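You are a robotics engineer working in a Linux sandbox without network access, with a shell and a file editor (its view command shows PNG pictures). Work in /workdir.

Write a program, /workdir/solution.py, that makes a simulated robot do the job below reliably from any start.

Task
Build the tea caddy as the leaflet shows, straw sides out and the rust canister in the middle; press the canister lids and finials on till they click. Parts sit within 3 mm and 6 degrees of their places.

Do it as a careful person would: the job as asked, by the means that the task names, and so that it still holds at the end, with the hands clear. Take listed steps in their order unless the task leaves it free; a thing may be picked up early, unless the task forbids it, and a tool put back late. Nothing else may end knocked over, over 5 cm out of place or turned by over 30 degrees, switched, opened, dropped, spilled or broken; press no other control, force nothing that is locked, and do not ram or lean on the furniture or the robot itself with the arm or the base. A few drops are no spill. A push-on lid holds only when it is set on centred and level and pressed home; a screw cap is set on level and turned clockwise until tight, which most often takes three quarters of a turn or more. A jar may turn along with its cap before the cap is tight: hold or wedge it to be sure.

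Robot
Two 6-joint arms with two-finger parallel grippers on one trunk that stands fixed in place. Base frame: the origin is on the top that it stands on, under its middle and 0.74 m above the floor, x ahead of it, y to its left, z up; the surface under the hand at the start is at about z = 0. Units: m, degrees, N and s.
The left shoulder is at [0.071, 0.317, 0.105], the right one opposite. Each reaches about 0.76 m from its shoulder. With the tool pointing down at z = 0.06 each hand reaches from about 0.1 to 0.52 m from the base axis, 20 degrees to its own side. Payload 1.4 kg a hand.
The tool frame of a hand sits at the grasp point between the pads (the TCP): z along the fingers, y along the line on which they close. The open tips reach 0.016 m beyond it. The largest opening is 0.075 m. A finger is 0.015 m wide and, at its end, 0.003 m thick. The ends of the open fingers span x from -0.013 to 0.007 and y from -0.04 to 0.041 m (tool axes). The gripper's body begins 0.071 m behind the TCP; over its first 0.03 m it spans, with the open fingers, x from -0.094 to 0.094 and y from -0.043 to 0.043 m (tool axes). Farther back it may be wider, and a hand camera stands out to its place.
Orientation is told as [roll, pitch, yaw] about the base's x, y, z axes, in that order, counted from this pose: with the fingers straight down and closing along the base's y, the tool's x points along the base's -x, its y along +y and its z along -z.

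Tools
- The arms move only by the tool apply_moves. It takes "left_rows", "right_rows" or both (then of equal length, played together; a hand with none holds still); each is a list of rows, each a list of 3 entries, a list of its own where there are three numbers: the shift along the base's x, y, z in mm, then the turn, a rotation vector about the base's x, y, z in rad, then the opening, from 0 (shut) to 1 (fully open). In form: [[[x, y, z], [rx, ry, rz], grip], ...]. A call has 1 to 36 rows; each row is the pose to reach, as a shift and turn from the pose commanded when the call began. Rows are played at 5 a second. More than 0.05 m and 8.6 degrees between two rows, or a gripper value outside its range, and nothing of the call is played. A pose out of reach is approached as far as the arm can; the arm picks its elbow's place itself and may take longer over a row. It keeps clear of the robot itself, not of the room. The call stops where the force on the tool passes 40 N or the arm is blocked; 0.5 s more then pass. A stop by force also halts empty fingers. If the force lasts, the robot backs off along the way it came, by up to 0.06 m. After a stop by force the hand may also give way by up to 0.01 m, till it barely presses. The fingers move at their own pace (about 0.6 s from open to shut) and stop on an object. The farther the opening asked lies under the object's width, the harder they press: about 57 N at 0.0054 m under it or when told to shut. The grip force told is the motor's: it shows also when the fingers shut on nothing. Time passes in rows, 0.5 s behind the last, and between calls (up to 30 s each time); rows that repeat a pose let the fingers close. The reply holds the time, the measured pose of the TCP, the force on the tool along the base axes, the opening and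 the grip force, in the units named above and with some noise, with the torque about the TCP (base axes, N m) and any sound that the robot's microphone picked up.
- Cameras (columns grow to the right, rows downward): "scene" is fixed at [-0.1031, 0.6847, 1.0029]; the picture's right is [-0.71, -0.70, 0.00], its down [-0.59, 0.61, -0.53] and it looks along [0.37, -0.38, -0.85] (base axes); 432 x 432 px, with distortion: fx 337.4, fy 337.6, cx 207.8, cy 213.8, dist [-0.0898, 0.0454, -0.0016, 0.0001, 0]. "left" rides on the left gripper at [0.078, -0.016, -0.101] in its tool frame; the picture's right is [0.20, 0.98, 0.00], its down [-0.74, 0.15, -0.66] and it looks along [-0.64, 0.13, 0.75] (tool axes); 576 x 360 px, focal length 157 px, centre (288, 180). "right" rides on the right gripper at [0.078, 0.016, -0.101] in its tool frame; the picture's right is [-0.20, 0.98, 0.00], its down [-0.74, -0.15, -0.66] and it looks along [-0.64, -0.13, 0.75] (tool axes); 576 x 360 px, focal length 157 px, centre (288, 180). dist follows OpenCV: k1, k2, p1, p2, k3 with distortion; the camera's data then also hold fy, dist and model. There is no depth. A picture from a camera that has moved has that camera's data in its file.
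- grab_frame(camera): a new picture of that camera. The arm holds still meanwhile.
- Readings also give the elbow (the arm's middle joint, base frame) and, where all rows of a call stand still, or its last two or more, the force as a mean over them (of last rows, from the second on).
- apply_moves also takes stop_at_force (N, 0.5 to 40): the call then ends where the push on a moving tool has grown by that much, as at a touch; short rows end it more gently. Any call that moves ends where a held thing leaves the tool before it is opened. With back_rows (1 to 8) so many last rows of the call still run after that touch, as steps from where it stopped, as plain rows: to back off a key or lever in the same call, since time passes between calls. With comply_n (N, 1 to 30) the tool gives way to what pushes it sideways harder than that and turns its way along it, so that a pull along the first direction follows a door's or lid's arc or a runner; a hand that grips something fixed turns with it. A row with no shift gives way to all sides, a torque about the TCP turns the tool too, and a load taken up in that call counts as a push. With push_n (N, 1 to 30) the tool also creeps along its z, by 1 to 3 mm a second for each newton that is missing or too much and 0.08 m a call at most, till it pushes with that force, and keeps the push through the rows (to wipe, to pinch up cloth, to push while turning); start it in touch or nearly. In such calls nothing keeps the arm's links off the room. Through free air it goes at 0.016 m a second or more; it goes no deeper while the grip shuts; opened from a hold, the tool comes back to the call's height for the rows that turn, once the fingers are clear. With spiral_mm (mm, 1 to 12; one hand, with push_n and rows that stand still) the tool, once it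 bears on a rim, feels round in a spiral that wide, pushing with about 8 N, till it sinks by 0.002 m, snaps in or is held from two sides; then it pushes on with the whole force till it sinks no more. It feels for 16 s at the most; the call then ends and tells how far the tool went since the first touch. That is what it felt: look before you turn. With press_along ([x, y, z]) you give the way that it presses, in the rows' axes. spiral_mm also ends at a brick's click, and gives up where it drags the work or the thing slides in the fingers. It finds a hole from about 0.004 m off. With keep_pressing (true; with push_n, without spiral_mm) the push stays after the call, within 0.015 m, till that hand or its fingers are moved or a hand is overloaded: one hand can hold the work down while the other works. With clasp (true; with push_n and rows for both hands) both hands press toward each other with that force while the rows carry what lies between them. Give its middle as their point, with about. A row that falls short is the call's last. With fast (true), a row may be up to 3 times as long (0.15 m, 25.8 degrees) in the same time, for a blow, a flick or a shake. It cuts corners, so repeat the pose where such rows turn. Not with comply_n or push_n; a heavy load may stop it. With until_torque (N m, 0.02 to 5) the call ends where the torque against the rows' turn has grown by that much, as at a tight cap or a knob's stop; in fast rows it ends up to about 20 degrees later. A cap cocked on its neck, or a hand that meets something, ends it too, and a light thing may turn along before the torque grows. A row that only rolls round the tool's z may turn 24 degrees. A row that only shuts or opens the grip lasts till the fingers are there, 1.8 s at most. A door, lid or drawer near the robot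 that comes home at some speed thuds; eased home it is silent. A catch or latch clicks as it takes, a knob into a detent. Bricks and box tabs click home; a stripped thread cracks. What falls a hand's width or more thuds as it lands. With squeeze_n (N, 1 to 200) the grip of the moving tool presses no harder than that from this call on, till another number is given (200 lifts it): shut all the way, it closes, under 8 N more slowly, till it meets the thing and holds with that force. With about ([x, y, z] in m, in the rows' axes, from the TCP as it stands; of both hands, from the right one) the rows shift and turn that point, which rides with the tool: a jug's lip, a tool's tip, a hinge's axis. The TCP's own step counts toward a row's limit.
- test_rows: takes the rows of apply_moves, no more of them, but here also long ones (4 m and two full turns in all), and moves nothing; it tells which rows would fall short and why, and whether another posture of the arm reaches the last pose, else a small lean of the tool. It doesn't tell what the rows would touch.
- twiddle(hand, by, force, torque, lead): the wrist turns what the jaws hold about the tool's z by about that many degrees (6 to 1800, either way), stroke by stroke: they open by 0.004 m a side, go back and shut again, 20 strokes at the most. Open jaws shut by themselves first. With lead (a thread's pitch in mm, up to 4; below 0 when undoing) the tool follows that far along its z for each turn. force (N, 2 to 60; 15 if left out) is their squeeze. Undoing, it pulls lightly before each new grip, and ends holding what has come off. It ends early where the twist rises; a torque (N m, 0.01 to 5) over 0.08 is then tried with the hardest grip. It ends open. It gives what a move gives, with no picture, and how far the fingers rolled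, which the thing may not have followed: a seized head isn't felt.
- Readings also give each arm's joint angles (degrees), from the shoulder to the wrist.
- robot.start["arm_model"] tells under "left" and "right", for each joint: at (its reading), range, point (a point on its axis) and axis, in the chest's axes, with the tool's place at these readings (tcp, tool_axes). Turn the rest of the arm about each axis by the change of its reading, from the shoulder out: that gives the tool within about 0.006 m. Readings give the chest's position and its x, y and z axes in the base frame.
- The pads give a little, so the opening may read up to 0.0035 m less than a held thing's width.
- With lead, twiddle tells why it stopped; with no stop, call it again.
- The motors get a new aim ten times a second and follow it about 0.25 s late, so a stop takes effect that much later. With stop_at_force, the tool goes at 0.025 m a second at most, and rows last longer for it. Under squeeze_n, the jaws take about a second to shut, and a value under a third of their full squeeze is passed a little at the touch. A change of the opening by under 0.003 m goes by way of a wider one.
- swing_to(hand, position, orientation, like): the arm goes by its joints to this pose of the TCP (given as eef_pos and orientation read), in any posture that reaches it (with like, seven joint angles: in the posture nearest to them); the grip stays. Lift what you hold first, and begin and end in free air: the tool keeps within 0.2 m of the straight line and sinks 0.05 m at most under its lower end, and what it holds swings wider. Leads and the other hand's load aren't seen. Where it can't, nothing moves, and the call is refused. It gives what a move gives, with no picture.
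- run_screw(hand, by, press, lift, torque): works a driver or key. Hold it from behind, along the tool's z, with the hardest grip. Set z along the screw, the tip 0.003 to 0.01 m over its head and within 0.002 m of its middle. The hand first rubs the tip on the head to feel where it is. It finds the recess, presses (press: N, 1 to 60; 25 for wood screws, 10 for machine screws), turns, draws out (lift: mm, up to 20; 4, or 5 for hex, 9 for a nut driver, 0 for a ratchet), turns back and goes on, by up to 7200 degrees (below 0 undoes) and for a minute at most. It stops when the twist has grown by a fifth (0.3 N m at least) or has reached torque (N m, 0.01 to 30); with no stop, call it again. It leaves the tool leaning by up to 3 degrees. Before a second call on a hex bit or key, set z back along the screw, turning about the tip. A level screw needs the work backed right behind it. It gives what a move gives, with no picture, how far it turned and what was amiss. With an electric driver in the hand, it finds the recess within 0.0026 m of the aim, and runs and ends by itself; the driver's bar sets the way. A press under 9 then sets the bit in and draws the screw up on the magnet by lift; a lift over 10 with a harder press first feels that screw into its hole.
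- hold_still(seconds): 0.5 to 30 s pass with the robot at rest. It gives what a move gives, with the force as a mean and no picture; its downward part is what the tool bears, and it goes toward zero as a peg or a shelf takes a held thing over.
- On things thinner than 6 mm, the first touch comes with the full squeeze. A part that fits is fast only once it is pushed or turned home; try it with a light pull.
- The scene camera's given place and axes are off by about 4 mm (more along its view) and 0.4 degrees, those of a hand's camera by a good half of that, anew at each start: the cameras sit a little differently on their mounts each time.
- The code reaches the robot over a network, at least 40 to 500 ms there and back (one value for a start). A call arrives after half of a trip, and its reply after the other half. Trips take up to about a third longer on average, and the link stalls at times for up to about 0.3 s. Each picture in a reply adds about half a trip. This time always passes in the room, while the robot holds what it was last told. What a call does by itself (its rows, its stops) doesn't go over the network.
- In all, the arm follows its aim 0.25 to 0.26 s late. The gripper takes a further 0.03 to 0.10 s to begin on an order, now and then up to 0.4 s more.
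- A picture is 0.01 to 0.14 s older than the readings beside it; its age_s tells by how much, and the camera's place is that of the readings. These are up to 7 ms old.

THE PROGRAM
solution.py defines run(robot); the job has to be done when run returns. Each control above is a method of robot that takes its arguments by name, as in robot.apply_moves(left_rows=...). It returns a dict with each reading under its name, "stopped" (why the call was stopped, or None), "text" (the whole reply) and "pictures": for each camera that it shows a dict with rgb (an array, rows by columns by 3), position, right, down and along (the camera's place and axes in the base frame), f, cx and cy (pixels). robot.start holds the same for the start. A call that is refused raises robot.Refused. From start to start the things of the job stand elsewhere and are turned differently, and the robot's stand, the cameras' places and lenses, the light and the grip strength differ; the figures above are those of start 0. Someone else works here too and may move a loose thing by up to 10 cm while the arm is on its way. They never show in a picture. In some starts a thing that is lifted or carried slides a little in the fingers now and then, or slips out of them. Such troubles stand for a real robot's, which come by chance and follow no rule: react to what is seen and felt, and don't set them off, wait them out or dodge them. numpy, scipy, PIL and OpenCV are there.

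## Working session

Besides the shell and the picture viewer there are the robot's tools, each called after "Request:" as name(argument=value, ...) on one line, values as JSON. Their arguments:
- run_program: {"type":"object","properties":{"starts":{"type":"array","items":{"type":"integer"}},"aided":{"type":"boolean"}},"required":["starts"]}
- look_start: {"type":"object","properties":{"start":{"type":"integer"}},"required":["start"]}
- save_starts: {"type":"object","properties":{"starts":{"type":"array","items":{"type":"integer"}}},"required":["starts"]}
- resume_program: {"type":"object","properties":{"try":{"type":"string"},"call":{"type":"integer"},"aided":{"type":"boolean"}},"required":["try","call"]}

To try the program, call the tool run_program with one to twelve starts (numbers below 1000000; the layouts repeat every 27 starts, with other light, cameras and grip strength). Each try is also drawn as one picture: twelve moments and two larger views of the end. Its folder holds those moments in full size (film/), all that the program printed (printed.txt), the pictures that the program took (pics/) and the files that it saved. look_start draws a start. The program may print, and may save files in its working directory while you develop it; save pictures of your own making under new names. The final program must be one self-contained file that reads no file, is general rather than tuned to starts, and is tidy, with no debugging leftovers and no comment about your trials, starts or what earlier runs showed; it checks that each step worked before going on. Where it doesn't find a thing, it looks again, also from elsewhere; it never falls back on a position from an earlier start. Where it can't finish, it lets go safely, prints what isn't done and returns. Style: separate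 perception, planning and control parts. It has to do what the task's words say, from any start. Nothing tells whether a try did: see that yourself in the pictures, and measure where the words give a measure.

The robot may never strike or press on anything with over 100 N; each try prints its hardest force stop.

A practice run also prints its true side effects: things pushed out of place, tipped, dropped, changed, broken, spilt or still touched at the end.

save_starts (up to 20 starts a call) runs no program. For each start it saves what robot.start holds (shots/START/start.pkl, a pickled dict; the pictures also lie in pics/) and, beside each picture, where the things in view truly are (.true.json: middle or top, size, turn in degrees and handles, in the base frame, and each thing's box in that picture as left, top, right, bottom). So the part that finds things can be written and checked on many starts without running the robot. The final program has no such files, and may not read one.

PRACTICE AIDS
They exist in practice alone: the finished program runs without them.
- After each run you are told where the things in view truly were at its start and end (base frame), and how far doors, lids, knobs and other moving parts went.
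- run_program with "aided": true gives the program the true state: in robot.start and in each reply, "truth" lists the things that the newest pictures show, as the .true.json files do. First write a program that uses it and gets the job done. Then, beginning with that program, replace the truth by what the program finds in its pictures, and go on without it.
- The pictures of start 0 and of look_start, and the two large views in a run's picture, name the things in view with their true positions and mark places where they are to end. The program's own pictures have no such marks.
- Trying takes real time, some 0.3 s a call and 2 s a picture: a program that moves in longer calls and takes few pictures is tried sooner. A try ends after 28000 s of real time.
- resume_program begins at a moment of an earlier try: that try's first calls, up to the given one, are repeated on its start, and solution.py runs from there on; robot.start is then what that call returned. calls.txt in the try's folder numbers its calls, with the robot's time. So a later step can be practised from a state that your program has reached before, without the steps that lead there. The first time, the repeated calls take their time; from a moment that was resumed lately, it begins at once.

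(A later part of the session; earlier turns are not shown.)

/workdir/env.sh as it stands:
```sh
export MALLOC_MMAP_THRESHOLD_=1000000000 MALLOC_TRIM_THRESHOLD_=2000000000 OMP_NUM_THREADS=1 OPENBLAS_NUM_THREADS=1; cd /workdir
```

```bash
. /workdir/env.sh; cat src/h_plan.py; cat src/b_thekinds.py
```

```text
# =============================================================================
# Planning: which hand takes which part, how, and to where
# =============================================================================

class Seat:
    """A place for a part. catches are the heights (mm) above it at which the part may snag on its way down."""

    def __init__(self, kind, local, catches, on=None, clicks=False):
        self.kind, self.local, self.catches, self.on, self.clicks = kind, local, np.array(catches) * MM, on, clicks
        self.part, self.done = None, False

    @property
    def base(self):
        return self.on and self.on.part

    @property
    def pose(self):
        return self.base.pose @ self.local if self.on else self.local

    @property
    def entry(self):
        """Where the part should be as it meets its first catch, but at the seat's height."""
        return self.pose

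    @property
    def upright(self):
        return self.local[2, 2] > 0.5

    @property
    def risk(self):
        """The cost of leaving a part here: a panel on its edge may fall over on the open table."""
        return 25 * (self.kind in PANELS.values() and self.upright and not self.on)

    @property
    def deep(self):
        return self.hover > 0.016

    @property
    def hover(self):
        return max(self.catches, default=0.005) + 0.007


class Grooves(Seat):
    """The seat of a panel, which follows the mouths of the grooves that its ends go into."""

    def __init__(self, kind, local, on, posts):
        super().__init__(kind, local, [59.5], on)
        self.posts = [post for post in posts if size(post.local[:3, 3] - local[:3, 3]) < kind.feet.max() + 0.012]

    @property
    def entry(self):
        if not all(post.part for post in self.posts):
            return self.pose
        mouths = np.array([inverse(self.pose) @ post.part.pose @ POSTS.turns @ (0.0105, 0, 0.0595, 1) for post in self.posts])[..., :3]
        mouths = np.where(mouths[..., 2:] > 0.03, mouths, 1)
        mouths = [m[np.linalg.norm(m, axis=1).argmin(), :2] for m in mouths]
        if len(mouths) == 1:
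            mouths.append(mouths[0] - (2 * np.sign(mouths[0][0]) * (self.kind.feet.max() - 0.002), 0))
        a, b = sorted(mouths, key=lambda mouth: mouth[0])
        return self.pose @ upright(*(a + b) / 2, 0, np.arctan2(*(b - a)[::-1]))


def filled_by(thing):
    seat = Seat(thing.kind, np.eye(4), [])
    seat.part = thing
    return seat


def at(x, y, z, yaw=0):
    return upright(x * MM, y * MM, z * MM, yaw * DEG)


def caddy(plinth, rack):
    """The leaflet's steps, each a name and the seats that it fills in any order; and the stands for panels.

    A stand keeps a panel from falling over while it is taken anew: a slot of the rack, or a groove for one end.
    """
    ground, board = filled_by(plinth), filled_by(rack)
    rings = [Seat(kind, at(*ring, 17.7), [2.9], ground) for kind, ring in zip(CANISTERS, RINGS)]
    posts = [Seat(POSTS, at(*rod, 17.7), [78.3, 56.3], ground) for rod in RODS]
    ends = [Grooves(PANELS[41], at(x, 0, 17.7, yaw), ground, posts) for x, yaw in ((80, 90), (-80, 270))]
    sides = [Grooves(PANELS[71], at(0, y, 17.7, yaw), ground, posts) for y, yaw in ((-50, 0), (50, 180))]
    collar = Seat(COLLARS, at(0, 0, 77.5), [18.5], ground)
    steps = [("canisters", [ring]) for ring in rings] + [
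        ("canister lids", [Seat(CAPS, at(0, 0, 37.3), [5.2], ring, clicks=True) for ring in rings]),
        ("posts", posts), ("short panels", ends), ("long panels", sides), ("collar", [collar]),
        ("finials", [Seat(FINIALS, at(*rod, 87.7), [8.3], ground, clicks=True) for rod in RODS]),
        ("sunburst lid", [Seat(SUNBURSTS, at(0, 0, 3.5), [6.5], collar)])]
    stands = [Grooves(PANELS[41], at(30 * i, 50 * j, 17.7, yaw), ground, posts) for i, j in CORNERS for yaw in (0, 180)]
    for half, kind in PANELS.items():
        for way in (np.eye(4), frame(turn([0, np.pi / 2, 0]), (-29.5 * MM, 0, half * MM))):
            stands += [Seat(kind, slot @ spin @ way, [11.2], board) for _, slot in SLOTS for spin in spins(2)]
    return steps, stands


class Move:
    """One hand takes a thing where it is so wide, with the tool at `grip` in its axes, and sets it down at the seat."""

    def __init__(self, cost, side, thing, grip, width, seat):
        self.cost, self.side, self.thing, self.grip, self.width, self.seat = cost, side, thing, grip, width, seat


NO_MOVE = Move(np.inf, None, None, None, 0, None)
DETOUR = 3.0


def withdrawn(tools, height, pose):
    """Poses of the tool raised by about this height along its pads; from a thing on the table, a leaning tool also draws back."""
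    tools, way = tools.copy(), (0, 0, 1) - tools[..., :3, 2] * (1, 1, 0) * (pose[2, 3] < 0.003)
    tools[..., :3, 3] += height * (way - tools[..., :3, 1] * (way * tools[..., :3, 1]).sum(-1, keepdims=True))
    return tools


class Options:
    """What it costs each hand to be at a thing in some pose, for each of the thing's turns and grips."""
    RISE, BERTH, GAP = 0.035, 0.007, 0.0035

    def __init__(self, scene, kind, pose, way_out, spare, without, fussy=1.0, held=None):
        grips, widths, extra = (kind.grips, kind.widths, kind.costs) if not held \
            else (inverse(held.local)[None], np.array([held.width]), np.zeros(1))
        meant = pose @ kind.turns[:, None] @ grips
        tools, lean = off_the_table(meant), np.arccos(np.clip(-meant[..., 2, 2], -1, 1))
        cant = abs(tools[..., 2, 1])
        fit = (lean < 62 * DEG) & (cant < np.clip(cant.min() + 0.1, 0.3, 0.62)) & (tools[..., 2, 3] < meant[..., 2, 3] + 6 * MM)
        self.scene, self.tools, self.way_out, self.openings = scene, tools, way_out, widths + 2 * spare
        self.axes = np.array([place[:2, 3] for place, _ in scene.trunk])
        near = np.linalg.norm((tools @ (0, 0, -0.07, 1))[..., None, :2] - self.axes, axis=-1).min(-1) < 0.22
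        self.costs, self.unchecked = {}, {side: near.copy() for side in scene.hands}
        for hand in [held.parent] if held else scene.hands.values():
            costs = self.costs[hand.side] = np.full(lean.shape, np.inf)
            for width in np.unique(widths[fit.any(0)]):
                chosen, room = fit & (widths == width), Room(scene, hand, width + 2 * spare, without=without)
                costs[chosen] = self.strain(room, [way_out(tools[chosen], share) for share in (0, 0.5, 1)], spare, bool(held))
            costs += fussy * ((lean / (28 * DEG)) ** 2 + extra / 2)

    @staticmethod
    def strain(room, stages, spare, forced):
        """The cost of being near the joints' ends and near things, at the worst of these stages of the tool."""
        stages = [room.hand.angles_for(tools) for tools in stages]
        slack = np.min([margin for _, margin in stages], 0) / DEG
        clear, fine = np.full(len(slack), -np.inf), slack > (-0.7 if forced else 0)
        if fine.any():
            clear[fine] = np.min([room.clearance(angles[fine]) for angles, _ in stages], 0) / MM
        cost = (stages[0][0][:, 5] / (160 * DEG)) ** 2 + np.maximum(0, 2 - slack / 4) + 3 * np.maximum(0, 1.5 - slack)
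        cost += np.maximum(0, min(spare / MM, 5) - clear) + 4 * np.maximum(0, 0.5 - clear)
        return np.where(clear > -4, cost + room.reluctance(stages[0][0]), np.inf)

    def bears_out(self, side, grip):
        """Whether a grip's least cost stands. Near its own body the robot is asked how much farther it would let the hand go."""
        hand, way = self.scene.hands[side], (self.costs[side][:, grip].argmin(), grip)
        if not self.unchecked[side][way]:
            return True
        tool, self.unchecked[side][way] = self.tools[way], False
        inward = np.r_[unit(min(self.axes - tool[:2, 3], key=size)), -1, 0, 0, 0]
        tools = [self.way_out(tool, share) for share in (1, 0.5)] + [nudged(tool, inward * mm * MM) for mm in range(0, 10, 2)]
        cost = (np.inf, np.inf, np.inf, 12, 5, 2, 0.7, 0)[hand.probe(hand.angles_for(tools)[0], self.openings[grip])]
        self.costs[side][way] += cost
        return not cost

    @classmethod
    def to_take(cls, scene, thing, pose, without=()):
        return cls(scene, thing.kind, pose, lambda tools, share: withdrawn(tools, share * cls.RISE, pose),
                   cls.BERTH, [thing, *without])

    @classmethod
    def to_set(cls, scene, seat, without=(), held=None):
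        return cls(scene, seat.kind, seat.pose, lambda tools, share: raised(tools, share * max(seat.hover, cls.RISE)),
                   cls.GAP, without, 3.5 if seat.on else 1.0, held)

    @property
    def handiest(self):
        return min(self.costs, key=lambda side: self.costs[side].min())

    @property
    def least(self):
        return self.costs[self.handiest].min()


def best_move(thing, taking, seat, setting, limit=np.inf):
    """The cheapest way to bring a thing to a seat, if that costs less than the limit."""
    while True:
        totals = {side: costs.min(0) + setting.costs[side].min(0) for side, costs in taking.costs.items()}
        side = min(totals, key=lambda side: totals[side].min())
        kind, grip = thing.kind, totals[side].argmin()
        if totals[side][grip] >= limit:
            return NO_MOVE
        if taking.bears_out(side, grip) and setting.bears_out(side, grip):
            tool = kind.turns[taking.costs[side][:, grip].argmin()] @ kind.grips[grip]
            return Move(totals[side][grip], side, thing, tool, kind.widths[grip], seat)


def cost_of(move):
    return move.cost


def best_spin(scene, held, seat):
    """How a held thing is best turned at a seat, in the seat's axes; None if its hand cannot put it there."""
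    options, side = Options.to_set(scene, seat, [held], held), held.parent.side
    while np.isfinite(options.least):
        if options.bears_out(side, 0):
            return held.kind.turns[options.costs[side].argmin()]
    return None


def free_places(scene, thing, sides):
    """Poses on the open table, among the other things, that suit these hands, the handiest first."""
    others = [(other.pose, other.shape) for other in scene.things if other is not thing]
    others += scene.trunk
    table = cv2.convexHull(np.float32([pose[:2, 3] for pose, _ in others]))
    spots = [spot for spot in itertools.product(np.arange(0.14, 0.7, 0.02), np.arange(-0.5, 0.8, 0.02))
             if cv2.pointPolygonTest(table, spot, False) > 0]
    spots.sort(key=lambda spot: sum(abs(size(spot - scene.hands[side].chain.foot) - 0.28) for side in sides))
    turned = [upright(yaw=yaw * DEG) for yaw in range(0, 360, 30)]
    ways = turned[:1 if thing.kind.round else 12 // (thing.kind.turns[:, 2, 2] > 0).sum()]
    if thing.lies:
        ways = ways * (thing.kind not in PANELS.values()) + [way @ rest.pose for rest in thing.kind.rests[1:] for way in turned]
    for need in (0.045, 0.02):
        used = []
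        for spot in spots[:200]:
            if all(size(np.subtract(spot, other)) > 0.05 for other in used):
                poses = [upright(*spot) @ way for way in ways]
                poses = [pose for pose in poses if room_around(pose, thing.shape, others) > need]
                used += [spot] if poses else []
                yield from poses


def stops(scene, thing, sides):
    """Seats where a thing may be left for a while: the vacant stands that suit it, then free places."""
    others = [(other.pose, other.shape) for other in scene.things if other is not thing and other.kind in PANELS.values()]
    for stand in scene.stands:
        if stand.kind is thing.kind and (stand.upright or thing.lies):
            if room_around(stand.pose, thing.shape, others) > 0.01:
                yield stand
    for pose in free_places(scene, thing, sides):
        yield Seat(thing.kind, pose, [])


def relay(scene, thing, taking, seat, setting, limit):
    """The best move of a thing to a stop, costed together with its way on from there to the seat.

    A thing that lies may need several stops before it stands.
    """
    best, known = NO_MOVE, []
    for stop in itertools.islice(stops(scene, thing, [taking.handiest, setting.handiest]), 48):
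        leaving = Options.to_take(scene, thing, stop.pose)
        coming = Options.to_set(scene, stop, [thing]) if stop.on else leaving
        onward, limit = np.inf, min(limit, best.cost)
        for there, options, rest in [(seat, setting, 0)] + known * (not stop.upright):
            rest += DETOUR + stop.risk
            onward = min(onward, best_move(thing, leaving, there, options, min(onward, limit - taking.least) - rest).cost + rest)
        if np.isfinite(onward):
            known.append((stop, coming, onward))
            move = best_move(thing, taking, stop, coming, limit - onward)
            move.cost += onward
            best = min(best, move, key=cost_of)
        if best.cost < taking.least + DETOUR + setting.least + 1.5:
            break
    return best


def unblocking(scene, thing, setting):
    """The best move that takes a loose part out of the way to a thing, costed together with what is then left to do."""
    def distance(other):
        return size(other.pose[:2, 3] - thing.pose[:2, 3])

    loose = [other for other in scene.things if other is not thing and not other.parent and len(other.kind.grips) and distance(other) < 0.25]
    least = Options.to_take(scene, thing, thing.pose, loose).least
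    for other in sorted(loose, key=distance, reverse=True):
        rest = [one for one in loose if one is not other]
        loose = rest if Options.to_take(scene, thing, thing.pose, rest).least < least + 3 else loose
    best = NO_MOVE
    for other in loose if np.isfinite(least) else ():
        taking = Options.to_take(scene, other, other.pose)
        for stop in itertools.islice(stops(scene, other, [taking.handiest]), 10):
            move = best_move(other, taking, stop, Options.to_take(scene, other, stop.pose))
            move.cost += (1 + len(loose)) * DETOUR + least + setting.least
            best = min(best, move, key=cost_of)
    return best


def plan(scene, things, seats, whim, draws):
    """The best move of one of these things to one of these seats, or else a move that makes that easier.

    A whim above 0 shakes the costs, so that a move that has failed is not made again in just the same way.
    """
    takings = {thing: Options.to_take(scene, thing, thing.pose) for thing in things}
    for options in takings.values():
        for costs in options.costs.values():
            costs += whim * (draws.random() + draws.random(costs.shape[1]) + draws.random((len(costs), 1)))
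    settings = {seat: Options.to_set(scene, seat, [seat.part]) for seat in seats}
    pairs = [(thing, takings[thing], seat, settings[seat]) for thing in things for seat in seats if thing.kind is seat.kind]
    best = min([NO_MOVE] + [best_move(*pair) for pair in pairs], key=cost_of)
    for thing, taking, seat, setting in sorted(pairs, key=lambda pair: pair[1].least + pair[3].least):
        if taking.least + DETOUR + setting.least + 1 < best.cost:
            best = min(best, relay(scene, thing, taking, seat, setting, best.cost), key=cost_of)
        if taking.least > 4 * DETOUR and 4 * DETOUR + setting.least < best.cost:
            best = min(best, unblocking(scene, thing, setting), key=cost_of)
    return best if np.isfinite(best.cost) else None


class Pecks:
    """Chooses where to aim a part (x, y and turn, in its seat's axes), given where it did not go in."""

    def __init__(self, feet):
        draws, reach = np.random.default_rng(0), np.linalg.norm(feet, axis=1).max()
        self.errors = draws.normal(size=(900, 3)) * draws.choice([0.6, 1.0, 1.8], (900, 1)) * (MM, MM, 0.5 * DEG * (reach > 0))
        self.errors[0], self.odds, self.feet = 0, np.ones(900), feet

    def apart(self, aims):
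        """How far the worst of the part's feet is from its place, for each aim and each error that there may be."""
        shifts = np.reshape(aims, (-1, 1, 1, 3)) - self.errors[:, None]
        return np.linalg.norm(shifts[..., :2] + shifts[..., 2:] * self.feet[:, 1::-1] * (-1, 1), axis=-1).max(-1)

    def failed(self, landing):
        self.odds *= 1 - 0.9 * np.exp(-(self.apart(landing)[0] / (1.0 * MM)) ** 3)

    def best(self):
        if self.odds.min() == 1:
            return self.errors[0]
        return self.errors[(np.exp(-(self.apart(self.errors[:300]) / (1.1 * MM)) ** 2) @ self.odds).argmax()]


# =============================================================================
# Kinds of things: how they lie, and how they may be held
# =============================================================================

class Rest:
    """A way of lying on the table, with the heights (mm), turns (degrees) and stuffs by which to look for it."""

    def __init__(self, levels, yaws=(0,), pose=np.eye(4), stuffs=None):
        self.levels, self.yaws, self.pose, self.stuffs = np.array(levels) * MM, np.array(yaws) * DEG, pose, stuffs


def lying(height, length, period):
    """The rest of a long thing on its side, its axis at this height (mm)."""
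    return Rest([height, 1.5 * height], range(0, period, 12), frame(turn([0, np.pi / 2, 0]), (-length / 2 * MM, 0, height * MM)))


def off_the_table(tools):
    """Poses of the tool, raised so far that the fingers keep just clear of z = 0."""
    outline = np.array([(x * MM, 0, z * MM, 1) for z, *ends, _ in FINGER for x in ends])
    return raised(tools, np.maximum(0, 1.3 * MM - (tools[..., 2, :] @ outline.T).min(-1)))


def grips(width, point, depth, yaws=(0,), leans=range(-60, 61, 5), cost=0.0):
    """Ways to hold a thing where it is so wide, with this point between the pads, `depth` beyond the TCP (mm).

    Each is the tool's pose in the thing's axes, the width and a cost. The fingers stay above the thing's foot,
    except where they come square from the side, as to a thing that lies.
    """
    found = []
    for yaw, lean in itertools.product(yaws, leans):
        axes = turn([0, 0, yaw * DEG]) @ turn([0, lean * DEG, 0]) @ FINGERS_DOWN
        meant = frame(axes, (np.array(point) - axes[:, 2] * depth) * MM)
        pose = meant if lean in SQUARE_ON else off_the_table(meant)
        found += [(pose, width * MM, cost)] if pose[2, 3] < meant[2, 3] + 5 * MM else []
    return found


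SQUARE_ON = [*range(-90, -60, 5), *range(65, 95, 5)]


def spins(count):
    """The turns that leave a thing with so many equal sides as it was."""
    return [upright(yaw=2 * np.pi * i / count) for i in range(count)]


class Kind:
    """turns leave it as it was; clarity is how well its edges show at best; feet are the points that must find their places."""

    def __init__(self, name, shape, rests=(), turns=(np.eye(4),), holds=(), clarity=1.0, feet=((0, 0),)):
        self.name, self.shape, self.rests, self.clarity = name, shape, rests, clarity
        self.turns, self.round, self.feet = np.array(turns), len(turns) > 8, np.c_[np.array(feet), np.zeros(len(feet))] * MM
        self.grips, self.widths, self.costs = (np.array([hold[i] for hold in holds]) for i in range(3))


def canister_kind(name, stuff):
    return Kind(name + " canister", canister(stuff), [Rest([10, 25]), lying(20.2, 42, 360)], spins(24),
                grips(40.6, (0, 0, 27), 5) + grips(40.6, (0, 0, 24), 4, cost=0.4)
                + grips(40.6, (0, 0, 30), 11, leans=range(-60, -30, 5), cost=1.5)
                + grips(40.6, (0, 0, 21), 8, leans=SQUARE_ON, cost=1))


def panel_kind(name, half):
    """A panel that has fallen flat is taken by its long edges, stood on its end in the rack, and set upright from there."""
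    flat = [frame(turn([way * np.pi / 2, 0, 0]), (0, way * 29.5 * MM, 2.5 * MM)) for way in (1, -1)]
    rests = [Rest([58], range(0, 360, 5), stuffs={PAPER}),
             Rest([5], range(0, 180, 6), flat[0], {BACK, PALE}), Rest([5], range(0, 180, 6), flat[1], {TEAL})]
    edgewise = [(inverse(pose) @ tool, width, cost) for pose in flat
                for tool, width, cost in grips(59, (half - 20, 0, 4), 12, (0, 180), range(-60, 61, 5))]
    aside = [hold for x in (half - 30, 30 - half) for hold in grips(5, (x, 0, 48), 7, (0, 180), range(-40, 41, 5), cost=3)]
    return Kind(name + " panel", panel(half), rests, [np.eye(4), frame(turn([0, np.pi, 0]), (0, 0, 59 * MM))],
                grips(5, (0, 0, 50), 7, (0, 180)) + grips(5, (0, 0, 38), 2, (0, 180), cost=0.5) + aside + edgewise,
                feet=[(-half, 0), (half, 0)])


END_OVER_END = frame(turn([np.pi, 0, 0]), (0, 0, 59.5 * MM))

PLINTHS = Kind("plinth", PLINTH, [Rest([15], range(0, 180, 10))], spins(2))
LEAFLETS = Kind("leaflet", LEAFLET, [Rest([4], range(-88, 89, 4))], clarity=0.8)
RACKS = Kind("rack", RACK, [Rest([15], range(0, 180, 8))], spins(2))
CANISTERS = [canister_kind("teal", TEAL), canister_kind("rust", RUST), canister_kind("golden", GOLD)]
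CAPS = Kind("canister lid", CAP, [Rest([7])], spins(24), grips(42, (0, 0, 5), 12))
POSTS = Kind("post", POST, [Rest([10, 30, 50], range(0, 90, 15)), lying(12, 59.5, 180)],
             spins(4) + [END_OVER_END @ spin for spin in spins(4)],
             grips(24, (0, 0, 42), 3) + grips(24, (0, 0, 27), 0, cost=0.5) + grips(24, (0, 0, 52), 11, cost=1.5)
             + grips(24, (0, 0, 30), 10, leans=SQUARE_ON, cost=1) + grips(24, (0, 0, 47), 12, leans=SQUARE_ON, cost=2)
             + grips(24, (0, 0, 30), 19, leans=SQUARE_ON, cost=6) + grips(33, (0, 0, 47), 6, [45], range(-60, 0, 5), cost=4))
PANELS = {41: panel_kind("short", 41), 71: panel_kind("long", 71)}
SLOTS = [(PANELS[half], upright(0, y * MM, 5 * MM)) for half, y in ((41, -60), (41, -20), (71, 20), (71, 60))]
FULL_RACKS = Kind("rack of panels", as_one([(np.eye(4), RACK)] + [(pose, kind.shape) for kind, pose in SLOTS]),
                  [Rest([63], range(0, 360, 5), stuffs={PAPER})], clarity=0.6)
COLLARS = Kind("collar", COLLAR, [Rest([9], range(0, 180, 6))], spins(2), grips(26, (0, 51, 5), 12, (0, 180)), feet=RODS)
FINIALS = Kind("finial", FINIAL, [Rest([8, 16]), lying(7.1, 22, 360)], spins(24),
               grips(14.4, (0, 0, 7), 10) + grips(14.4, (0, 0, 6), 12, leans=SQUARE_ON, cost=1))
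SUNBURSTS = Kind("sunburst lid", SUNBURST, [Rest([11], range(0, 180, 8), stuffs={TEAL, BRASS})], spins(2),
                 grips(19.4, (0, 0, 24), 7, range(0, 180, 15), range(-60, 61, 10)), clarity=0.7)
```

```bash
. /workdir/env.sh; cat dev/t50.py; cat dev/t55.py; cat dev/ed.py; cat dev/tr.py; cat dev/build.py
```

```text
from cv import *
import core
cases=pickle.load(open('/tmp/cases.pkl','rb')); rows=[]; N=int(sys.argv[1]); np.set_printoptions(precision=2,floatmode='fixed')
for k,(run,sc,t,spot,P,true) in enumerate(cases):
    if len(sys.argv)>2 and str(k) not in sys.argv[2]: continue
    P=P[:N]; t0=time.time(); L=[]; core.trace=lambda s,*a:L.append(s); t.parent=None; t.local=upright(*spot)
    f=whereabouts(t,[t],P,sc.things,sc.walls,spot[:2]-.14,spot[:2]+.14); print(k,run,t.kind.name,true,'%.1f s'%(time.time()-t0),L[0])
    if f:
        sc.put(t,*f); sc.review(P,[t]); b=t.pose; print('   ','ASKEW'*(f[1] is ASKEW),(apply(b,t.shape.hull[0].centre)*1000).round(),b[:3,2],b[:3,1],t.seen,t.quality)
        for h in sc.hands.values(): h.probe=lambda p,o:len(p)
        plinth=[x for x in sc.things if x.kind is PLINTHS][0]; steps,_=caddy(plinth,plinth); seats=[s for _,S in steps for s in S if s.kind is t.kind]
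        t0=time.time(); m=plan(sc,[t],seats[:2],0,np.random.default_rng(0))
        print('    plan %.1f s'%(time.time()-t0),m and (m.side,m.thing.kind.name,round(m.cost,1),m.width,(m.thing.pose@m.grip)[2,:3],m.seat.pose[:3,3]*1000))
    rows.append(crops(sc,P,np.array(true)/1000,t.shape,[b] if f else [],n=3,S=220))
tile([r[...,::-1] for r in rows],2,'/workdir/v/a.png')
from cv import *
import core
cases=pickle.load(open('/tmp/cases.pkl','rb')); np.set_printoptions(precision=2,floatmode='fixed')
run,sc,t,spot,P,true=cases[13]; core.trace=print
Rummage(t.shape,P,sc.things,sc.walls,spot[:2]-.25,spot[:2]+.25).best(1,None); core.trace=lambda *a:0
def fine(S,shape,pose):
    out=[]
    for p,_,_ in S.views:
        view=inverse(p.camera)@pose
        if not p.shows(apply(view,shape.centre)): continue
        o=Outline(p,p.camera,[(pose,shape)]+S.placed+p.own,0)
        if o.bold.sum()<8: continue
        st,_,share=o.fit(view,covariance(pose,spreads(1,1,1,1)),np.zeros(6),(3,2,1.5),0.2); off,cl=o.match(view@stepped(st),1.5); ok=cl*(abs(off)<.9)
        out.append((share,ok[o.bold].mean(),ok[~o.bold].mean() if (~o.bold).any() else 0,ok.sum(),(ok-.25).sum()))
    return np.mean(out,0)
for k,(run,sc,t,spot,P,true) in enumerate(cases):
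    if t.kind not in CANISTERS+[FINIALS]: continue
    c=np.array(true[:2])/1000; S=Search(P,sc.things,sc.walls,c-.04,c+.04); print(k,run,t.kind.name,len(P),true)
    flip=frame(turn([np.pi,0,0]),(0,0,2*t.shape.hull[0].centre[2]))
    for _,_,pose in S.candidates(t.kind,t.kind.rests,1):
        for way in (pose,pose@flip):
            e,w=S.test(t.shape,way,spreads(3,.5,.3,8)); print('    %.2f'%e,w[:3,2],fine(S,t.shape,w))
def sub(f,a,b):
    f='/workdir/'+(f if '.' in f else 'src/'+f+'.py'); s=open(f).read(); assert s.count(a)==1,(f,a,s.count(a)); open(f,'w').write(s.replace(a,b))
def cut(f,a,b,new=''):
    """replace from a up to (not including) b"""
    f='/workdir/'+(f if '.' in f else 'src/'+f+'.py'); s=open(f).read(); assert s.count(a)==1,(f,a,s.count(a)); i=s.index(a); j=s.index(b,i+1) if b else len(s); open(f,'w').write(s[:i]+new+s[j:])
# tracing, recording and checkpoints for development runs
import glob,core,pickle,copyreg,time,os,numpy as np,cv2,traceback
from core import *
from rec import Rec,log
from dv import overlay
np.set_printoptions(linewidth=220,suppress=True,precision=1,floatmode='fixed')
KINDS={k.name:k for k in [v for v in vars(core).values() if isinstance(v,Kind)]+CANISTERS+list(PANELS.values())}
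def kind_named(n): return KINDS[n]
copyreg.pickle(Kind,lambda k:(kind_named,(k.name,)))
R=None; LAST={}; COUNT=[]
_look=Arm.look
def look(self): p=_look(self); LAST[self.side]=p; p.n=R.n; return p
Arm.look=look
def sd(sc,a,b):
    n=len(sc.doubt); J=np.linalg.solve(pivot(a.pose[:3,3]),a.sway(n)-b.sway(n)); return np.sqrt(np.diag(J@sc.doubt@J.T))*np.r_[[1000]*3,[1/DEG]*3]
def trace(tag,job=None,arm=None,thing=None,pose=None):
    U=np.r_[[1000]*3,[1/DEG]*3]
    if tag=='checkpoint':
        if 'taken' not in R.last and 'left_eef_pos' not in R.last: return
        rb={s:(a.robot,a.reply) for s,a in job.arms.items()}; P=job.pictures; job.pictures=[]; snaps={}
        for a in job.arms.values(): a.robot=None; snaps[a]=a.snapshot; a.snapshot=None; a.reply={k:v for k,v in a.reply.items() if k!='pictures'}
        pickle.dump(job,open(f'cp{R.n}.pkl','wb')); job.pictures=P; np.savetxt(f'cp{R.n}.key',key(R.last))
        for s,a in job.arms.items(): a.robot,a.reply=rb[s]; a.snapshot=snaps[a]
        log(f'== checkpoint {R.n} t={max(a.reply.get("time",0) for a in job.arms.values()):.0f} cpu={time.process_time():.0f} real={time.time()-T0:.0f}'); return
    if not tag: return
    if tag.startswith('TROUBLE'):
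        COUNT.append(tag)
        if len(COUNT)>GUARD[0] or time.time()-T0>GUARD[1]: log(R.n,tag); raise Hopeless('dev guard')
    if tag=='move':
        m=arm; log('move',m and (m.side,m.thing.kind.name,(m.thing.pose[:3,3]*1000).round(),'to',(m.seat.pose[:3,3]*1000).round(),'relay'*(not any(m.seat in A for _,A in job.steps)),'cost %.1f lean %.0f'%(m.cost,np.degrees(np.arccos(-m.grip[2,2].clip(-1,1)))))); return
    if thing is None: log(R.n,tag); return
    if pose.shape==(6,): log(R.n,tag,pose*U); return
    h=arm.hand; e=gap(pose@thing.local,h.pose@thing.local) if arm.load is thing else gap(pose,h.pose); s=f'{R.n} {tag:9s} err {e*U} F {arm.force.round().astype(int)} w {h.width*1000:.1f}'
    p=LAST.get(arm.side)
    if p is not None and p.n==R.n:
        L=getattr(thing,'last',{}); s+=f" seen {thing.seen} {L.get('share',0):.2f}/{L.get('contrast',0):.2f}/{L.get('chi',0):.0f}/n{L.get('n',0)}"
        if arm.load is thing: s+=f" {'S'*bool(getattr(p,'slid',0))}in {thing.local[:3,3]*1000} sd {sd(job.scene,thing,job.plinth)[:3]} pl {job.plinth.seen}"
        miss=[t.kind.name for t in job.scene.things if t.seen is False and size(t.pose[:3,3]-h.pose[:3,3])<.2]
        if miss: s+=' miss '+','.join(miss)
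        os.makedirs('ov',exist_ok=True); cv2.imwrite(f'ov/{R.n:04d}.jpg',overlay(job.scene,p,4,apply(thing.pose,thing.shape.centre),70,[t for t in job.scene.bodies(p) if size(t.pose[:3,3]-h.pose[:3,3])<.2],f'{R.n} {tag}'),[1,92])
        pickle.dump((p.n,arm.side,p.camera,h.pose,h.width,[(t.kind.name,t.pose,t is arm.load) for t in job.scene.things]),open('views.pkl','ab'))
    else:
        t=arm.reply['text']; extra=[l for l in t.split('\n') if not any(l.startswith(k) for k in ('time','left_','right_','chest'))]
        if extra: s+=' | '+' / '.join(extra)[:260]
    log(s)
core.trace=trace
def key(r): return 1000*(np.r_[[*r['pictures'].values()][0]['position'],[*r['pictures'].values()][0]['along']] if 'taken' in r else np.r_[r['left_eef_pos'],r['right_eef_pos']])
def refresh(job):
    for t in job.scene.things: t.shape=t.kind.shape; t.__dict__.setdefault("surprise",0)
    new,job.scene.stands=caddy(job.plinth,[t for t in job.scene.things if t.kind is RACKS][0])
    old=[a for _,A in job.steps for a in A]
    for _,B in new:
        for b in B:
            a=min([a for a in old if a.kind is b.kind],key=lambda a:size(a.local[:3,3]-b.local[:3,3])+(size(a.on.local[:3,3]-b.on.local[:3,3])))
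            b.part,b.done=a.part,a.done
    job.steps=new; fresh=Job.__new__(Job)
    for h in job.scene.hands.values(): h.__dict__.setdefault('refused',[])
    for a in job.arms.values(): a.__dict__.setdefault('snapshot',None); a.hand.probe=a.probe
    job.scene.trunk=[(np.eye(4), MAST)] + [(upright(*hand.chain.foot), FOOT) for hand in job.scene.hands.values()]
    for k,v in dict(trouble=Trouble('x'),whim=0).items(): job.__dict__.setdefault(k,v)
def start(robot,then=None,run='*'):
    global R,T0
    R=Rec(robot); T0=time.time()
    try:
        if robot.start.get('time',9)>1:
            ns=sorted(glob.glob(f'/workdir/runs/{run}/cp*.key'),reverse=True); f=min(ns,key=lambda f:round(size(np.loadtxt(f)-key(robot.start)),1))
            log('resuming',f); job=pickle.load(open(f[:-3]+'pkl','rb')); R.n=int(f.split('/cp')[1][:-4]); refresh(job)
            for a in job.arms.values(): a.robot=R
        else: job=Job(R)
        try:
            if not job.steps: job.survey()
            (then or Job.build)(job)
        except Trouble as e: log('GAVE UP',e)
        job.clear_away(); log('undone',job.left_undone()); print('undone',job.left_undone())
    except Exception: log(traceback.format_exc()); print(traceback.format_exc()[-300:])
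_li=Lost.__init__
Lost.__init__=lambda self,thing: Exception.__init__(self,thing) if isinstance(thing,str) else _li(self,thing)
def some(k):
    def then(job):
        n=k
        for _,seats in job.steps:
            while n and not all(s.done for s in seats): job.fill_one([s for s in seats if not s.done]); n-=1
    return then

def dropping(spots,k=1):
    """drop the next parts over these spots (None: a free place), then go on"""
    def then(job):
        orig=Job.set_down; left=list(spots); seen=[]
        def sd(self,arm,seat):
            if not left or arm.load in seen: return orig(self,arm,seat)
            spot=left.pop(0); seen.append(arm.load)
            if spot is None: spot=next(free_places(self.scene,arm.load,[arm.side]))[:2,3]
            elif isinstance(spot,str): spot=apply(self.plinth.pose,eval(spot))[:2]
            tool=arm.hand.pose.copy(); a=np.arctan2(*(spot-arm.hand.chain.foot)[::-1])-np.arctan2(*(tool[:2,3]-arm.hand.chain.foot)[::-1])
            tool=frame(turn([0,0,a])@tool[:3,:3],(*spot,0.1)); arm.reach(tool,0.17); log(R.n,'DROP at',arm.load.pose[:3,3]*1000)
            arm.opening=OPEN; arm.play([arm.aim,arm.aim+np.r_[.04,0,0,0,0,0],arm.aim+np.r_[.08,0,0,0,0,0]]); arm.grip(0)
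        Job.set_down=sd; some(k)(job)
    return then

def standing(modes):
    def then(job):
        orig=Arm.open_around; arm=job.arms['left']; sc=job.scene; mode=[None]
        def oa(self,width):
            if mode[0]!='A':
                self.opening=width+2.6*MM; self.play([self.hand.angles+self.droop]*2)
                p=job.look(self); trace('narrow',job,self,cur[0],self.hand.pose)
            orig(self,width)
            p=job.look(self); trace('wide',job,self,cur[0],self.hand.pose)
        Arm.open_around=oa; cur=[None]
        P=sorted([t for t in sc.things if t.kind in PANELS.values()],key=lambda t:-t.shape.radius); todo=list(modes); rng=np.random.default_rng(1)
        for t in P:
            cur[0]=t
            while todo:
                mode[0]=todo.pop(0)
                places=[p for p in itertools.islice(free_places(sc,t,['left']),60)]; rng.shuffle(places); tk=Options.to_take(sc,t,t.pose); tk.costs['right'][:]=np.inf
                ms=[best_move(t,tk,Seat(t.kind,p,[]),Options.to_take(sc,t,p)) for p in places[:8]]; m=min(ms,key=cost_of); trace('move',job,m)
                job.take(m); job.set_down(arm,m.seat); log('RESULT',mode[0],t.kind.name,t.seen,round(t.quality,2))
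                if not t.seen and t.quality<.4: sc.put(t,t.pose,ON_TABLE); t.shape=Shape([Block(PALE,0,6,square(75,62))]); t.kind=Kind('flat',t.shape); break
    return then

GUARD=[7,2700]
def slipping(names,then=None,seed=0):
    """lets go of the named kinds (one entry each) early in the carry"""
    def go(job):
        left=list(names); seen=[]; orig=Arm.run_along; rng=np.random.default_rng(int(abs(job.plinth.pose[0,3])*1e5)%1000+seed); GUARD[:]=7+2*len(names),6000
        def ra(self,path,free=True):
            if self.load and self.load not in seen and len(path)>=9 and free and job.errand is None and any(self.load.kind.name.endswith(n) for n in left):
                k=min(int(rng.integers(6,12)),len(path)-2); left.remove(next(n for n in left if self.load.kind.name.endswith(n))); seen.append(self.load)
                orig(self,path[:k],free); log(R.n,'DROP',self.load.kind.name,'at',self.load.pose[:3,3]*1000)
                self.opening=min(self.load.width+.012,OPEN); self.play([self.aim]*2); self.grip(0)
                log(R.n,'DROP did not fall'); return orig(self,path[k:],free)
            return orig(self,path,free)
        Arm.run_along=ra; (then or Job.build)(job)
    return go

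def lenient(job):
    """goes on with the next seat when one cannot be filled"""
    GUARD[:]=99,3600; job.PATIENCE=10
    for name,seats in job.steps:
        todo=[s for s in seats if not s.done]
        while todo and time.time()-T0<GUARD[1]:
            todo=[s for s in todo if s.base]
            if not todo: break
            try: job.fill_one(todo); todo=[s for s in todo if not s.done]
            except Trouble as e:
                log(R.n,'SKIPPED',name,e); todo.pop()
                for t in job.lost:
                    if t in job.scene.things and len(t.kind.grips): job.scene.things.remove(t)
                job.lost=[]; job.errand=None
# concatenates the sources without the development traces
import glob,re,sys,ast
text=''.join(open(f).read() for f in sorted(glob.glob('/workdir/src/[a-z]_*.py')))
drop=[r'trace\(',r'thing\.last = ',r'self\.tested = ',r'self\.scores = ',r'picture\.slid = ']
lines=[l for l in text.split('\n') if not any(re.match(r'\s*'+d,l) for d in drop)]
text='\n'.join(lines)
text=text.replace('''        except Trouble as trouble:
            return []''','''        except Trouble:
            return []''')
ast.parse(text)
open(sys.argv[1],'w').write(text)
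print(len(lines),'lines; longest',max(map(len,lines)))
```

```bash
. /workdir/env.sh; cp built_v8.py solution.py; cp -r src src_v9a; cat src/g_room.py; cat src/i_arm.py
```

```text
# =============================================================================
# Planning: keeping clear of things on the way
# =============================================================================

def hand_balls(side, width):
    """Balls (x, y, z, radius) in the tool's axes that fill the hand, opened to this width, and its camera."""
    half, balls = width / MM / 2, []
    levels, *columns = np.transpose(FINGER)
    for z in (14.8, 12, 8, 4, 0, -5, -10, -16, -23, -30, -38, -46, -55):
        back, front, thick = (np.interp(z, levels, column) for column in columns)
        radius, count = thick / 2, min(6, 1 + int(np.ceil((front - back - thick) / max(thick, 4))))
        balls += [(x, way * (half + radius), z, radius + max(0, -z / 25))
                  for x in np.linspace(back + radius, front - radius, count) for way in (1, -1)]
    span = max(30, half + 12)
    balls += [(x, y, -78, 22) for x in (-80, -56, -32, -8) for y in np.linspace(-span, span, 4)]
    lens = -1 if side == "left" else 1
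    balls += [(-44, 0, -115, 38), (-44, 0, -160, 42), (87, 18 * lens, -111, 21), (55, 12 * lens, -124, 18), (20, 0, -128, 20)]
    return np.array(balls) * MM


def body_of(hand, angles):
    """An arm in some posture as (pose, shape) pairs, for the other arm to keep clear of."""
    (tool,), (joints,) = hand.poses_at(angles)
    spots = np.vstack([np.linspace(joints[i], joints[i + 1], 4) for i in (1, 2)])
    return [(tool, OTHER_HAND)] + [(upright(*spot), LINK) for spot in spots]


class Room:
    """What one arm has to keep clear of, as things stand now."""
    MARGIN = 0.015

    def __init__(self, scene, hand, width, load=None, without=(), extra=()):
        self.hand, self.balls = hand, hand_balls(hand.side, width)
        self.tips = (self.balls[:, 2] > -0.012).sum()
        if load:
            cargo = load.shape.balls
            self.balls = np.vstack([self.balls, np.c_[apply(load.local, cargo[:, :3]), cargo[:, 3]]])
        self.placed = [(thing.pose, thing.shape) for thing in scene.things if thing is not load and thing not in without]
        self.placed += [*scene.trunk, *scene.walls, *extra]

    def clearance(self, angles):
        """The least distance of the arm from anything, for each set of joint angles; far is told as 0.03."""
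        tools, joints = self.hand.poses_at(angles)
        links = [joints[:, a] + share * (joints[:, b] - joints[:, a])
                 for a, b, shares in ((1, 2, (0.5, 0.75)), (2, 3, (0, 0.25, 0.5, 0.75, 1)), (3, 4, (1,))) for share in shares]
        points = np.concatenate([self.balls[:, :3] @ tools[:, :3, :3].transpose(0, 2, 1) + tools[:, None, :3, 3],
                                 np.stack(links, 1)], 1).reshape(-1, 3)
        radii = np.tile(np.r_[self.balls[:, 3], np.full(len(links), 0.04)], len(tools))
        leeway = np.tile(0.006 * (np.arange(len(radii) // len(tools)) < self.tips), len(tools))
        least = np.minimum(points[:, 2] - radii + leeway, 0.03)
        for pose, shape in self.placed:
            offsets = points - apply(pose, shape.centre)
            close = np.flatnonzero(np.einsum("ij,ij->i", offsets, offsets) < (shape.radius + radii + 0.03) ** 2)
            local = apply(inverse(pose), points[close])
            for solid in shape.hull if len(close) else ():
                least[close] = np.minimum(least[close], solid.distance(local) - radii[close])
        return least.reshape(len(tools), -1).min(1)

    def reluctance(self, angles):
        """A cost of postures like those where the arm has been held up before."""
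        return 4 * np.log1p(sum(np.exp(-((angles - other) ** 2).sum(1) / (20 * DEG) ** 2) for other in self.hand.refused))

    def lofted(self, angles, height):
        """The posture with the tool raised to this height, leant outward and drawn in no more than it has to be."""
        pose = self.hand.poses_at(angles)[0][0]
        if pose[2, 3] >= height:
            return angles
        out = np.r_[unit(pose[:2, 3] - self.hand.chain.foot), 0]
        ways = sorted(itertools.product(range(0, 65, 5), range(0, 200, 20)), key=lambda way: way[0] + way[1] / 2)
        poses = [nudged(pose, np.r_[-out * inward * MM, np.cross(out, (0, 0, lean * DEG))]) for lean, inward in ways]
        postures, margins = self.hand.angles_for(raised(np.array(poses), height - pose[2, 3]))
        enough = min(2 * DEG, self.hand.chain.slack(angles) - 0.5 * DEG)
        return postures[np.argmax(margins > enough)] if margins.max() > enough else angles

    def shortfall(self, corners):
        """By how much a way through these postures comes too close to things; near its ends less room is asked."""
        path = joined(self.hand, corners, 0.012, 4 * DEG)
        room, places = self.clearance(path), self.hand.poses_at(path)[0][:, :3, 3]
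        ends = [np.clip(room[i], worst, 0.004) - 0.001 + 0.2 * np.linalg.norm(places - places[i], axis=1)
                for i, worst in ((0, -1), (-1, -0.003))]
        return (np.minimum(self.MARGIN, np.minimum(*ends)) - room).max()

    def way_to(self, goal):
        """The postures to pass through on a clear way from where the arm is, or None."""
        start, best = self.hand.angles, (0.008, None)
        heights = (0, 0.11, 0.15, 0.19, 0.24, 0.3)
        ups, downs = ([self.lofted(end, height) for height in heights] for end in (start, goal))
        ways = [[start, ups[i], downs[j], goal] for i, j in
                sorted(itertools.product(range(6), repeat=2), key=lambda pair: sum(pair) + 2 * abs(pair[0] - pair[1]))]
        ways += [[start, ups[i], ups[j], np.r_[ups[j][0], DRAWN_IN, ups[j][5]], np.r_[downs[j][0], DRAWN_IN, downs[j][5]],
                  downs[j], downs[k], goal] for i, j, k in ((3, 3, 3), (1, 3, 1), (0, 0, 0), (1, 4, 3), (3, 4, 1), (2, 5, 2))]
        tried = set()
        for way in ways:
            way = [b for a, b in zip([None] + way, way) if a is None or size(a - b) > 1e-6]
            if np.array(way).tobytes() not in tried:
                tried.add(np.array(way).tobytes())
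                best = min(best, (self.shortfall(way), way), key=lambda found: found[0])
                if best[0] <= 0:
                    break
        return best[1]


def viewpoints(room, spot, count, draws):
    """Clear postures from which the camera has a spot in plain view, each from another side."""
    hand = room.hand
    postures = draws.uniform((-115, -30, 55, 25, 40, -110), (115, 35, 120, 82, 140, 110), (5000, 6)) * DEG
    tools = hand.poses_at(postures)[0]
    eyes = tools[:, :3, :3] @ hand.camera.local[:3, 3] + tools[:, :3, 3]
    aside = np.arccos((unit(spot - eyes) * (tools[:, :3, :3] @ unit(np.array([-0.2, 0, 1])))).sum(1))
    costs = np.linalg.norm(spot - eyes, axis=1) + 0.5 * np.maximum(aside - 15 * DEG, 0) + 0.02 * abs(postures - hand.angles).max(1)
    best = [i for i in np.argsort(costs)[:600] if hand.chain.slack(postures[i]) > 3 * DEG]
    best = np.array(best)[room.clearance(postures[best]) > 0.02]
    chosen = []
    for _ in range(count if len(best) else 0):
        chosen.append(best[costs[best].argmin()])
        costs += np.maximum(0.16 - np.linalg.norm(eyes - eyes[chosen[-1]], axis=1), 0) * 1.5
    return postures[chosen]


DRAWN_IN = np.array([-25, 95, 75, 90]) * DEG


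def joined(hand, corners, length, angle):
    """Postures along straight lines between joint angles, so close that the tool moves and turns at most so much."""
    path = [corners[0]]
    for start, end in zip(corners, corners[1:]):
        tools = hand.chain.forward(np.linspace(start, end, 9))[0]
        shifts = np.linalg.norm(np.diff(tools[:, :3, 3], axis=0), axis=1)
        turns = Rotation.from_matrix(tools[1:, :3, :3] @ tools[:-1, :3, :3].transpose(0, 2, 1)).magnitude()
        count = int(np.ceil(8 * max(shifts.max() / length, turns.max() / angle, 0.01)))
        path += list(np.linspace(start, end, count + 1)[1:])


def straight(start, end, length, angle=3 * DEG):
    """Poses along a straight line, without its start."""
    step = gap(start, end)
    count = int(np.ceil(max(size(step[:3]) / length, size(step[3:]) / angle, 0.01)))
    return np.array([nudged(start, step * (i + 1) / count) for i in range(count)])


# =============================================================================
# Control: one arm
# =============================================================================

class Trouble(Exception):
    """A step did not go as planned."""


class Hopeless(Trouble):
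    """Trying again will not help."""


class Lost(Trouble):
    def __init__(self, thing):
        super().__init__("the " + thing.kind.name + " is not where it was")
        self.thing = thing


class Arm:
    """Moves one arm to true poses. Its joints are springs with friction, so each is aimed a little beyond its goal."""
    FRICTION = np.array([0.17, 0.28, 0.22, 0.2, 0.2, 0.2]) * DEG
    STIFFNESS = np.array([80, 80, 80, 10, 10, 10])

    def __init__(self, robot, scene, side):
        self.robot, self.scene, self.side, self.hand = robot, scene, side, scene.hands[side]
        self.aim, self.droop, self.short, self.snapshot = self.hand.angles, np.zeros(6), False, None
        self.opening, self.load, self.clicked, self.reply = OPEN, None, False, robot.start
        self.hand.probe = self.probe

    def call(self, control, **arguments):
        """Uses one of the robot's controls, and listens for a click."""
        try:
            reply = control(**arguments)
        except self.robot.Refused as refusal:
            raise Trouble("the robot refused a call: %s" % refusal) from refusal
        self.clicked |= bool(re.search("^heard.*(snap|click)", reply["text"], re.MULTILINE))
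        return reply

    @property
    def force(self):
        return np.array(self.reply[self.side + "_force"])

    def rows(self, aims, opening):
        """The rows that command these joint angles."""
        start, *poses = self.hand.chain.forward([self.aim, *aims])[0]
        rows, turned = [], np.zeros(3)
        for step in (gap(start, pose) for pose in poses):
            turned = min(step[3:], step[3:] - 2 * np.pi * unit(step[3:]), key=lambda vector: size(vector - turned))
            rows.append([list(step[:3] / MM), list(turned), min(opening / OPEN, 1.0)])
        return {self.side + "_rows": rows}

    def probe(self, postures, opening):
        """Asks the robot, without moving, through how many of these postures it would go before it meets its own body."""
        lofted = self.room().lofted
        way = [self.aim, lofted(self.aim, 0.2), lofted(postures[0], 0.2), lofted(postures[0], 0.125)]
        way = joined(self.hand, way, 0.2, 30 * DEG)[1:]
        text = self.call(self.robot.test_rows, **self.rows([*way, *postures], opening))["text"]
        met = re.search(r"row (\d+): the arm would meet the robot's body", text)
        trace("probe %d %s" % (len(way), text[text.find("("):][:60]))
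        return max(int(met[1]) - len(way) - 1, 0) if met and int(met[1]) >= len(way) else len(postures)

    def play(self, aims):
        """Commands these joint angles, one to a row. Tells whether all rows were played."""
        aims = list(np.clip(aims, self.hand.chain.low, self.hand.chain.high))
        aims = list(joined(self.hand, [self.aim, aims[0]], 0.04, 8 * DEG)[1:-1]) + aims
        for first in range(0, len(aims), 36):
            batch = aims[first:first + 36]
            self.reply = self.call(self.robot.apply_moves, **self.rows(batch, self.opening))
            self.scene.follow(self.hand, self.hand.read(self.reply))
            self.aim, self.short = batch[-1], "out of reach" in self.reply["text"]
            halted = self.reply["stopped"] or (self.short and abs(self.aim - self.droop - self.hand.angles).max() > 5 * DEG)
            if "would meet" in self.reply["text"]:
                self.hand.refused.append(self.hand.angles)
            if halted or self.short:
                trace("halted %s %s" % (self.reply["stopped"], self.short and self.reply["text"].split("out of reach")[1][35:130].split("\n")[0]))
                self.aim = self.hand.angles + self.droop
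            if self.load and self.hand.width < 0.4 * self.load.width:
                raise Lost(self.let_go())
            if halted:
                return False
        return True

    def let_go(self):
        """Notes that the hand is empty, and gives what it held."""
        thing, self.load = self.load, None
        return self.scene.put(thing, thing.pose, spreads(0.6, 1, 1, 1.5))

    def run_along(self, path, free=True):
        """Takes the joints' readings along a path. In free air, what they miss at the end is allowed for from then on."""
        aims, lag, last = [], np.zeros(6), self.hand.angles
        for angles in path:
            lag, last = np.clip(lag + 1.5 * (angles - last), -self.FRICTION, self.FRICTION), angles
            aims.append(angles + self.droop + lag)
        done = self.play(aims)
        if done and free and not self.short:
            miss = np.clip(path[-1] - self.hand.angles, -2 * DEG, 2 * DEG)
            self.droop = np.clip(self.droop + 0.8 * miss - 0.55 * np.clip(miss, -0.3 * DEG, 0.3 * DEG), -5 * DEG, 5 * DEG)
        return done

    def room(self, extra=()):
        return Room(self.scene, self.hand, max(self.opening, self.hand.width), self.load, extra=extra)

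    def travel(self, goal, extra=()):
        """Goes to a posture by a way that keeps clear of things."""
        others = [piece for hand in self.scene.hands.values() if hand is not self.hand for piece in body_of(hand, hand.angles)]
        corners = self.room([*others, *extra]).way_to(goal)
        if corners is None:
            self.hand.refused.append(goal)
            raise Trouble("no clear way for the " + self.side + " arm")
        path = [goal][:len(corners) < 2]
        for leg in zip(corners, corners[1:]):
            path += [*joined(self.hand, leg, 0.03, 7 * DEG)[1:], leg[1]]
        if not self.run_along(path):
            raise Trouble("the " + self.side + " arm was stopped on its way")

    def reach(self, pose, height=0.0):
        """Travels to a pose, or to the posture at this height above it."""
        self.travel(self.room().lofted(self.hand.angles_for(pose)[0][0], height))

    def rise(self, height):
        """Draws the hand straight up to this height."""
        room = self.room()
        levels = np.arange(height, self.hand.pose[2, 3], -0.02)[::-1]
        if len(levels):
            corners = [self.hand.angles] + [room.lofted(self.hand.angles, level) for level in levels]
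            self.run_along(joined(self.hand, corners, 0.022, 7 * DEG)[1:])

    def lift(self, height):
        """Draws the hand straight up by this much, or as far as the arm reaches."""
        path, margins = self.hand.angles_for(straight(self.hand.pose, raised(self.hand.pose, height), 0.008))
        path = path[np.minimum.accumulate(margins) > -1.5 * DEG]
        if len(path):
            self.run_along(path)

    def slide(self, pose, step=0.008, free=True):
        """Goes to a pose in a straight line."""
        path, margins = self.hand.angles_for(straight(self.hand.pose, pose, step))
        if margins.min() < -1.5 * DEG:
            raise Trouble("out of the " + self.side + " arm's reach")
        if not self.run_along(path, free):
            raise Trouble("the " + self.side + " arm was stopped")

    def settle(self, pose, tolerance, points=((0, 0, 0),), tries=4, free=True):
        """Goes to a pose, and tries again while one of these points of the tool misses its place."""
        for _ in range(tries):
            misses = (apply(pose, points) - apply(self.hand.pose, points)) * (1, 1, 0.4)
            if np.linalg.norm(misses, axis=1).max() < tolerance and size(gap(self.hand.pose, pose)[3:]) < DEG:
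                break
            self.slide(pose, 0.004, free)

    def press(self, force, point, angles=None):
        """Bears straight down at a point with this force, from this posture or the present one."""
        angles = self.hand.angles if angles is None else angles
        torques = np.r_[0, 0, -force, np.cross(point, (0, 0, -force))] @ self.hand.slopes[:, Hand.OFFSET]
        aim = angles + self.droop + torques / self.STIFFNESS
        self.play(np.vstack([joined(self.hand, [self.aim, aim], 0.005, 1.5 * DEG)[1:], aim]))

    def grip(self, opening):
        self.opening = float(np.clip(opening, 0, OPEN))
        self.play([self.aim])

    def open_around(self, width):
        """Opens the fingers off a thing of this width. If they jam between other things, they close a little again."""
        self.opening = min(width + 2 * Options.GAP, OPEN)
        self.play([self.hand.angles + self.droop] * 2)
        if self.hand.width < self.opening - 2 * MM:
            trace("jammed %.1f" % (self.hand.width / MM))
            self.grip(max(self.hand.width - 2 * MM, width + 0.5 * MM))

    def look(self):
        picture = Picture(self.call(self.robot.grab_frame, camera=self.side)["pictures"][self.side], self.hand)
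        self.hand.grey = picture.grey
        return picture
```

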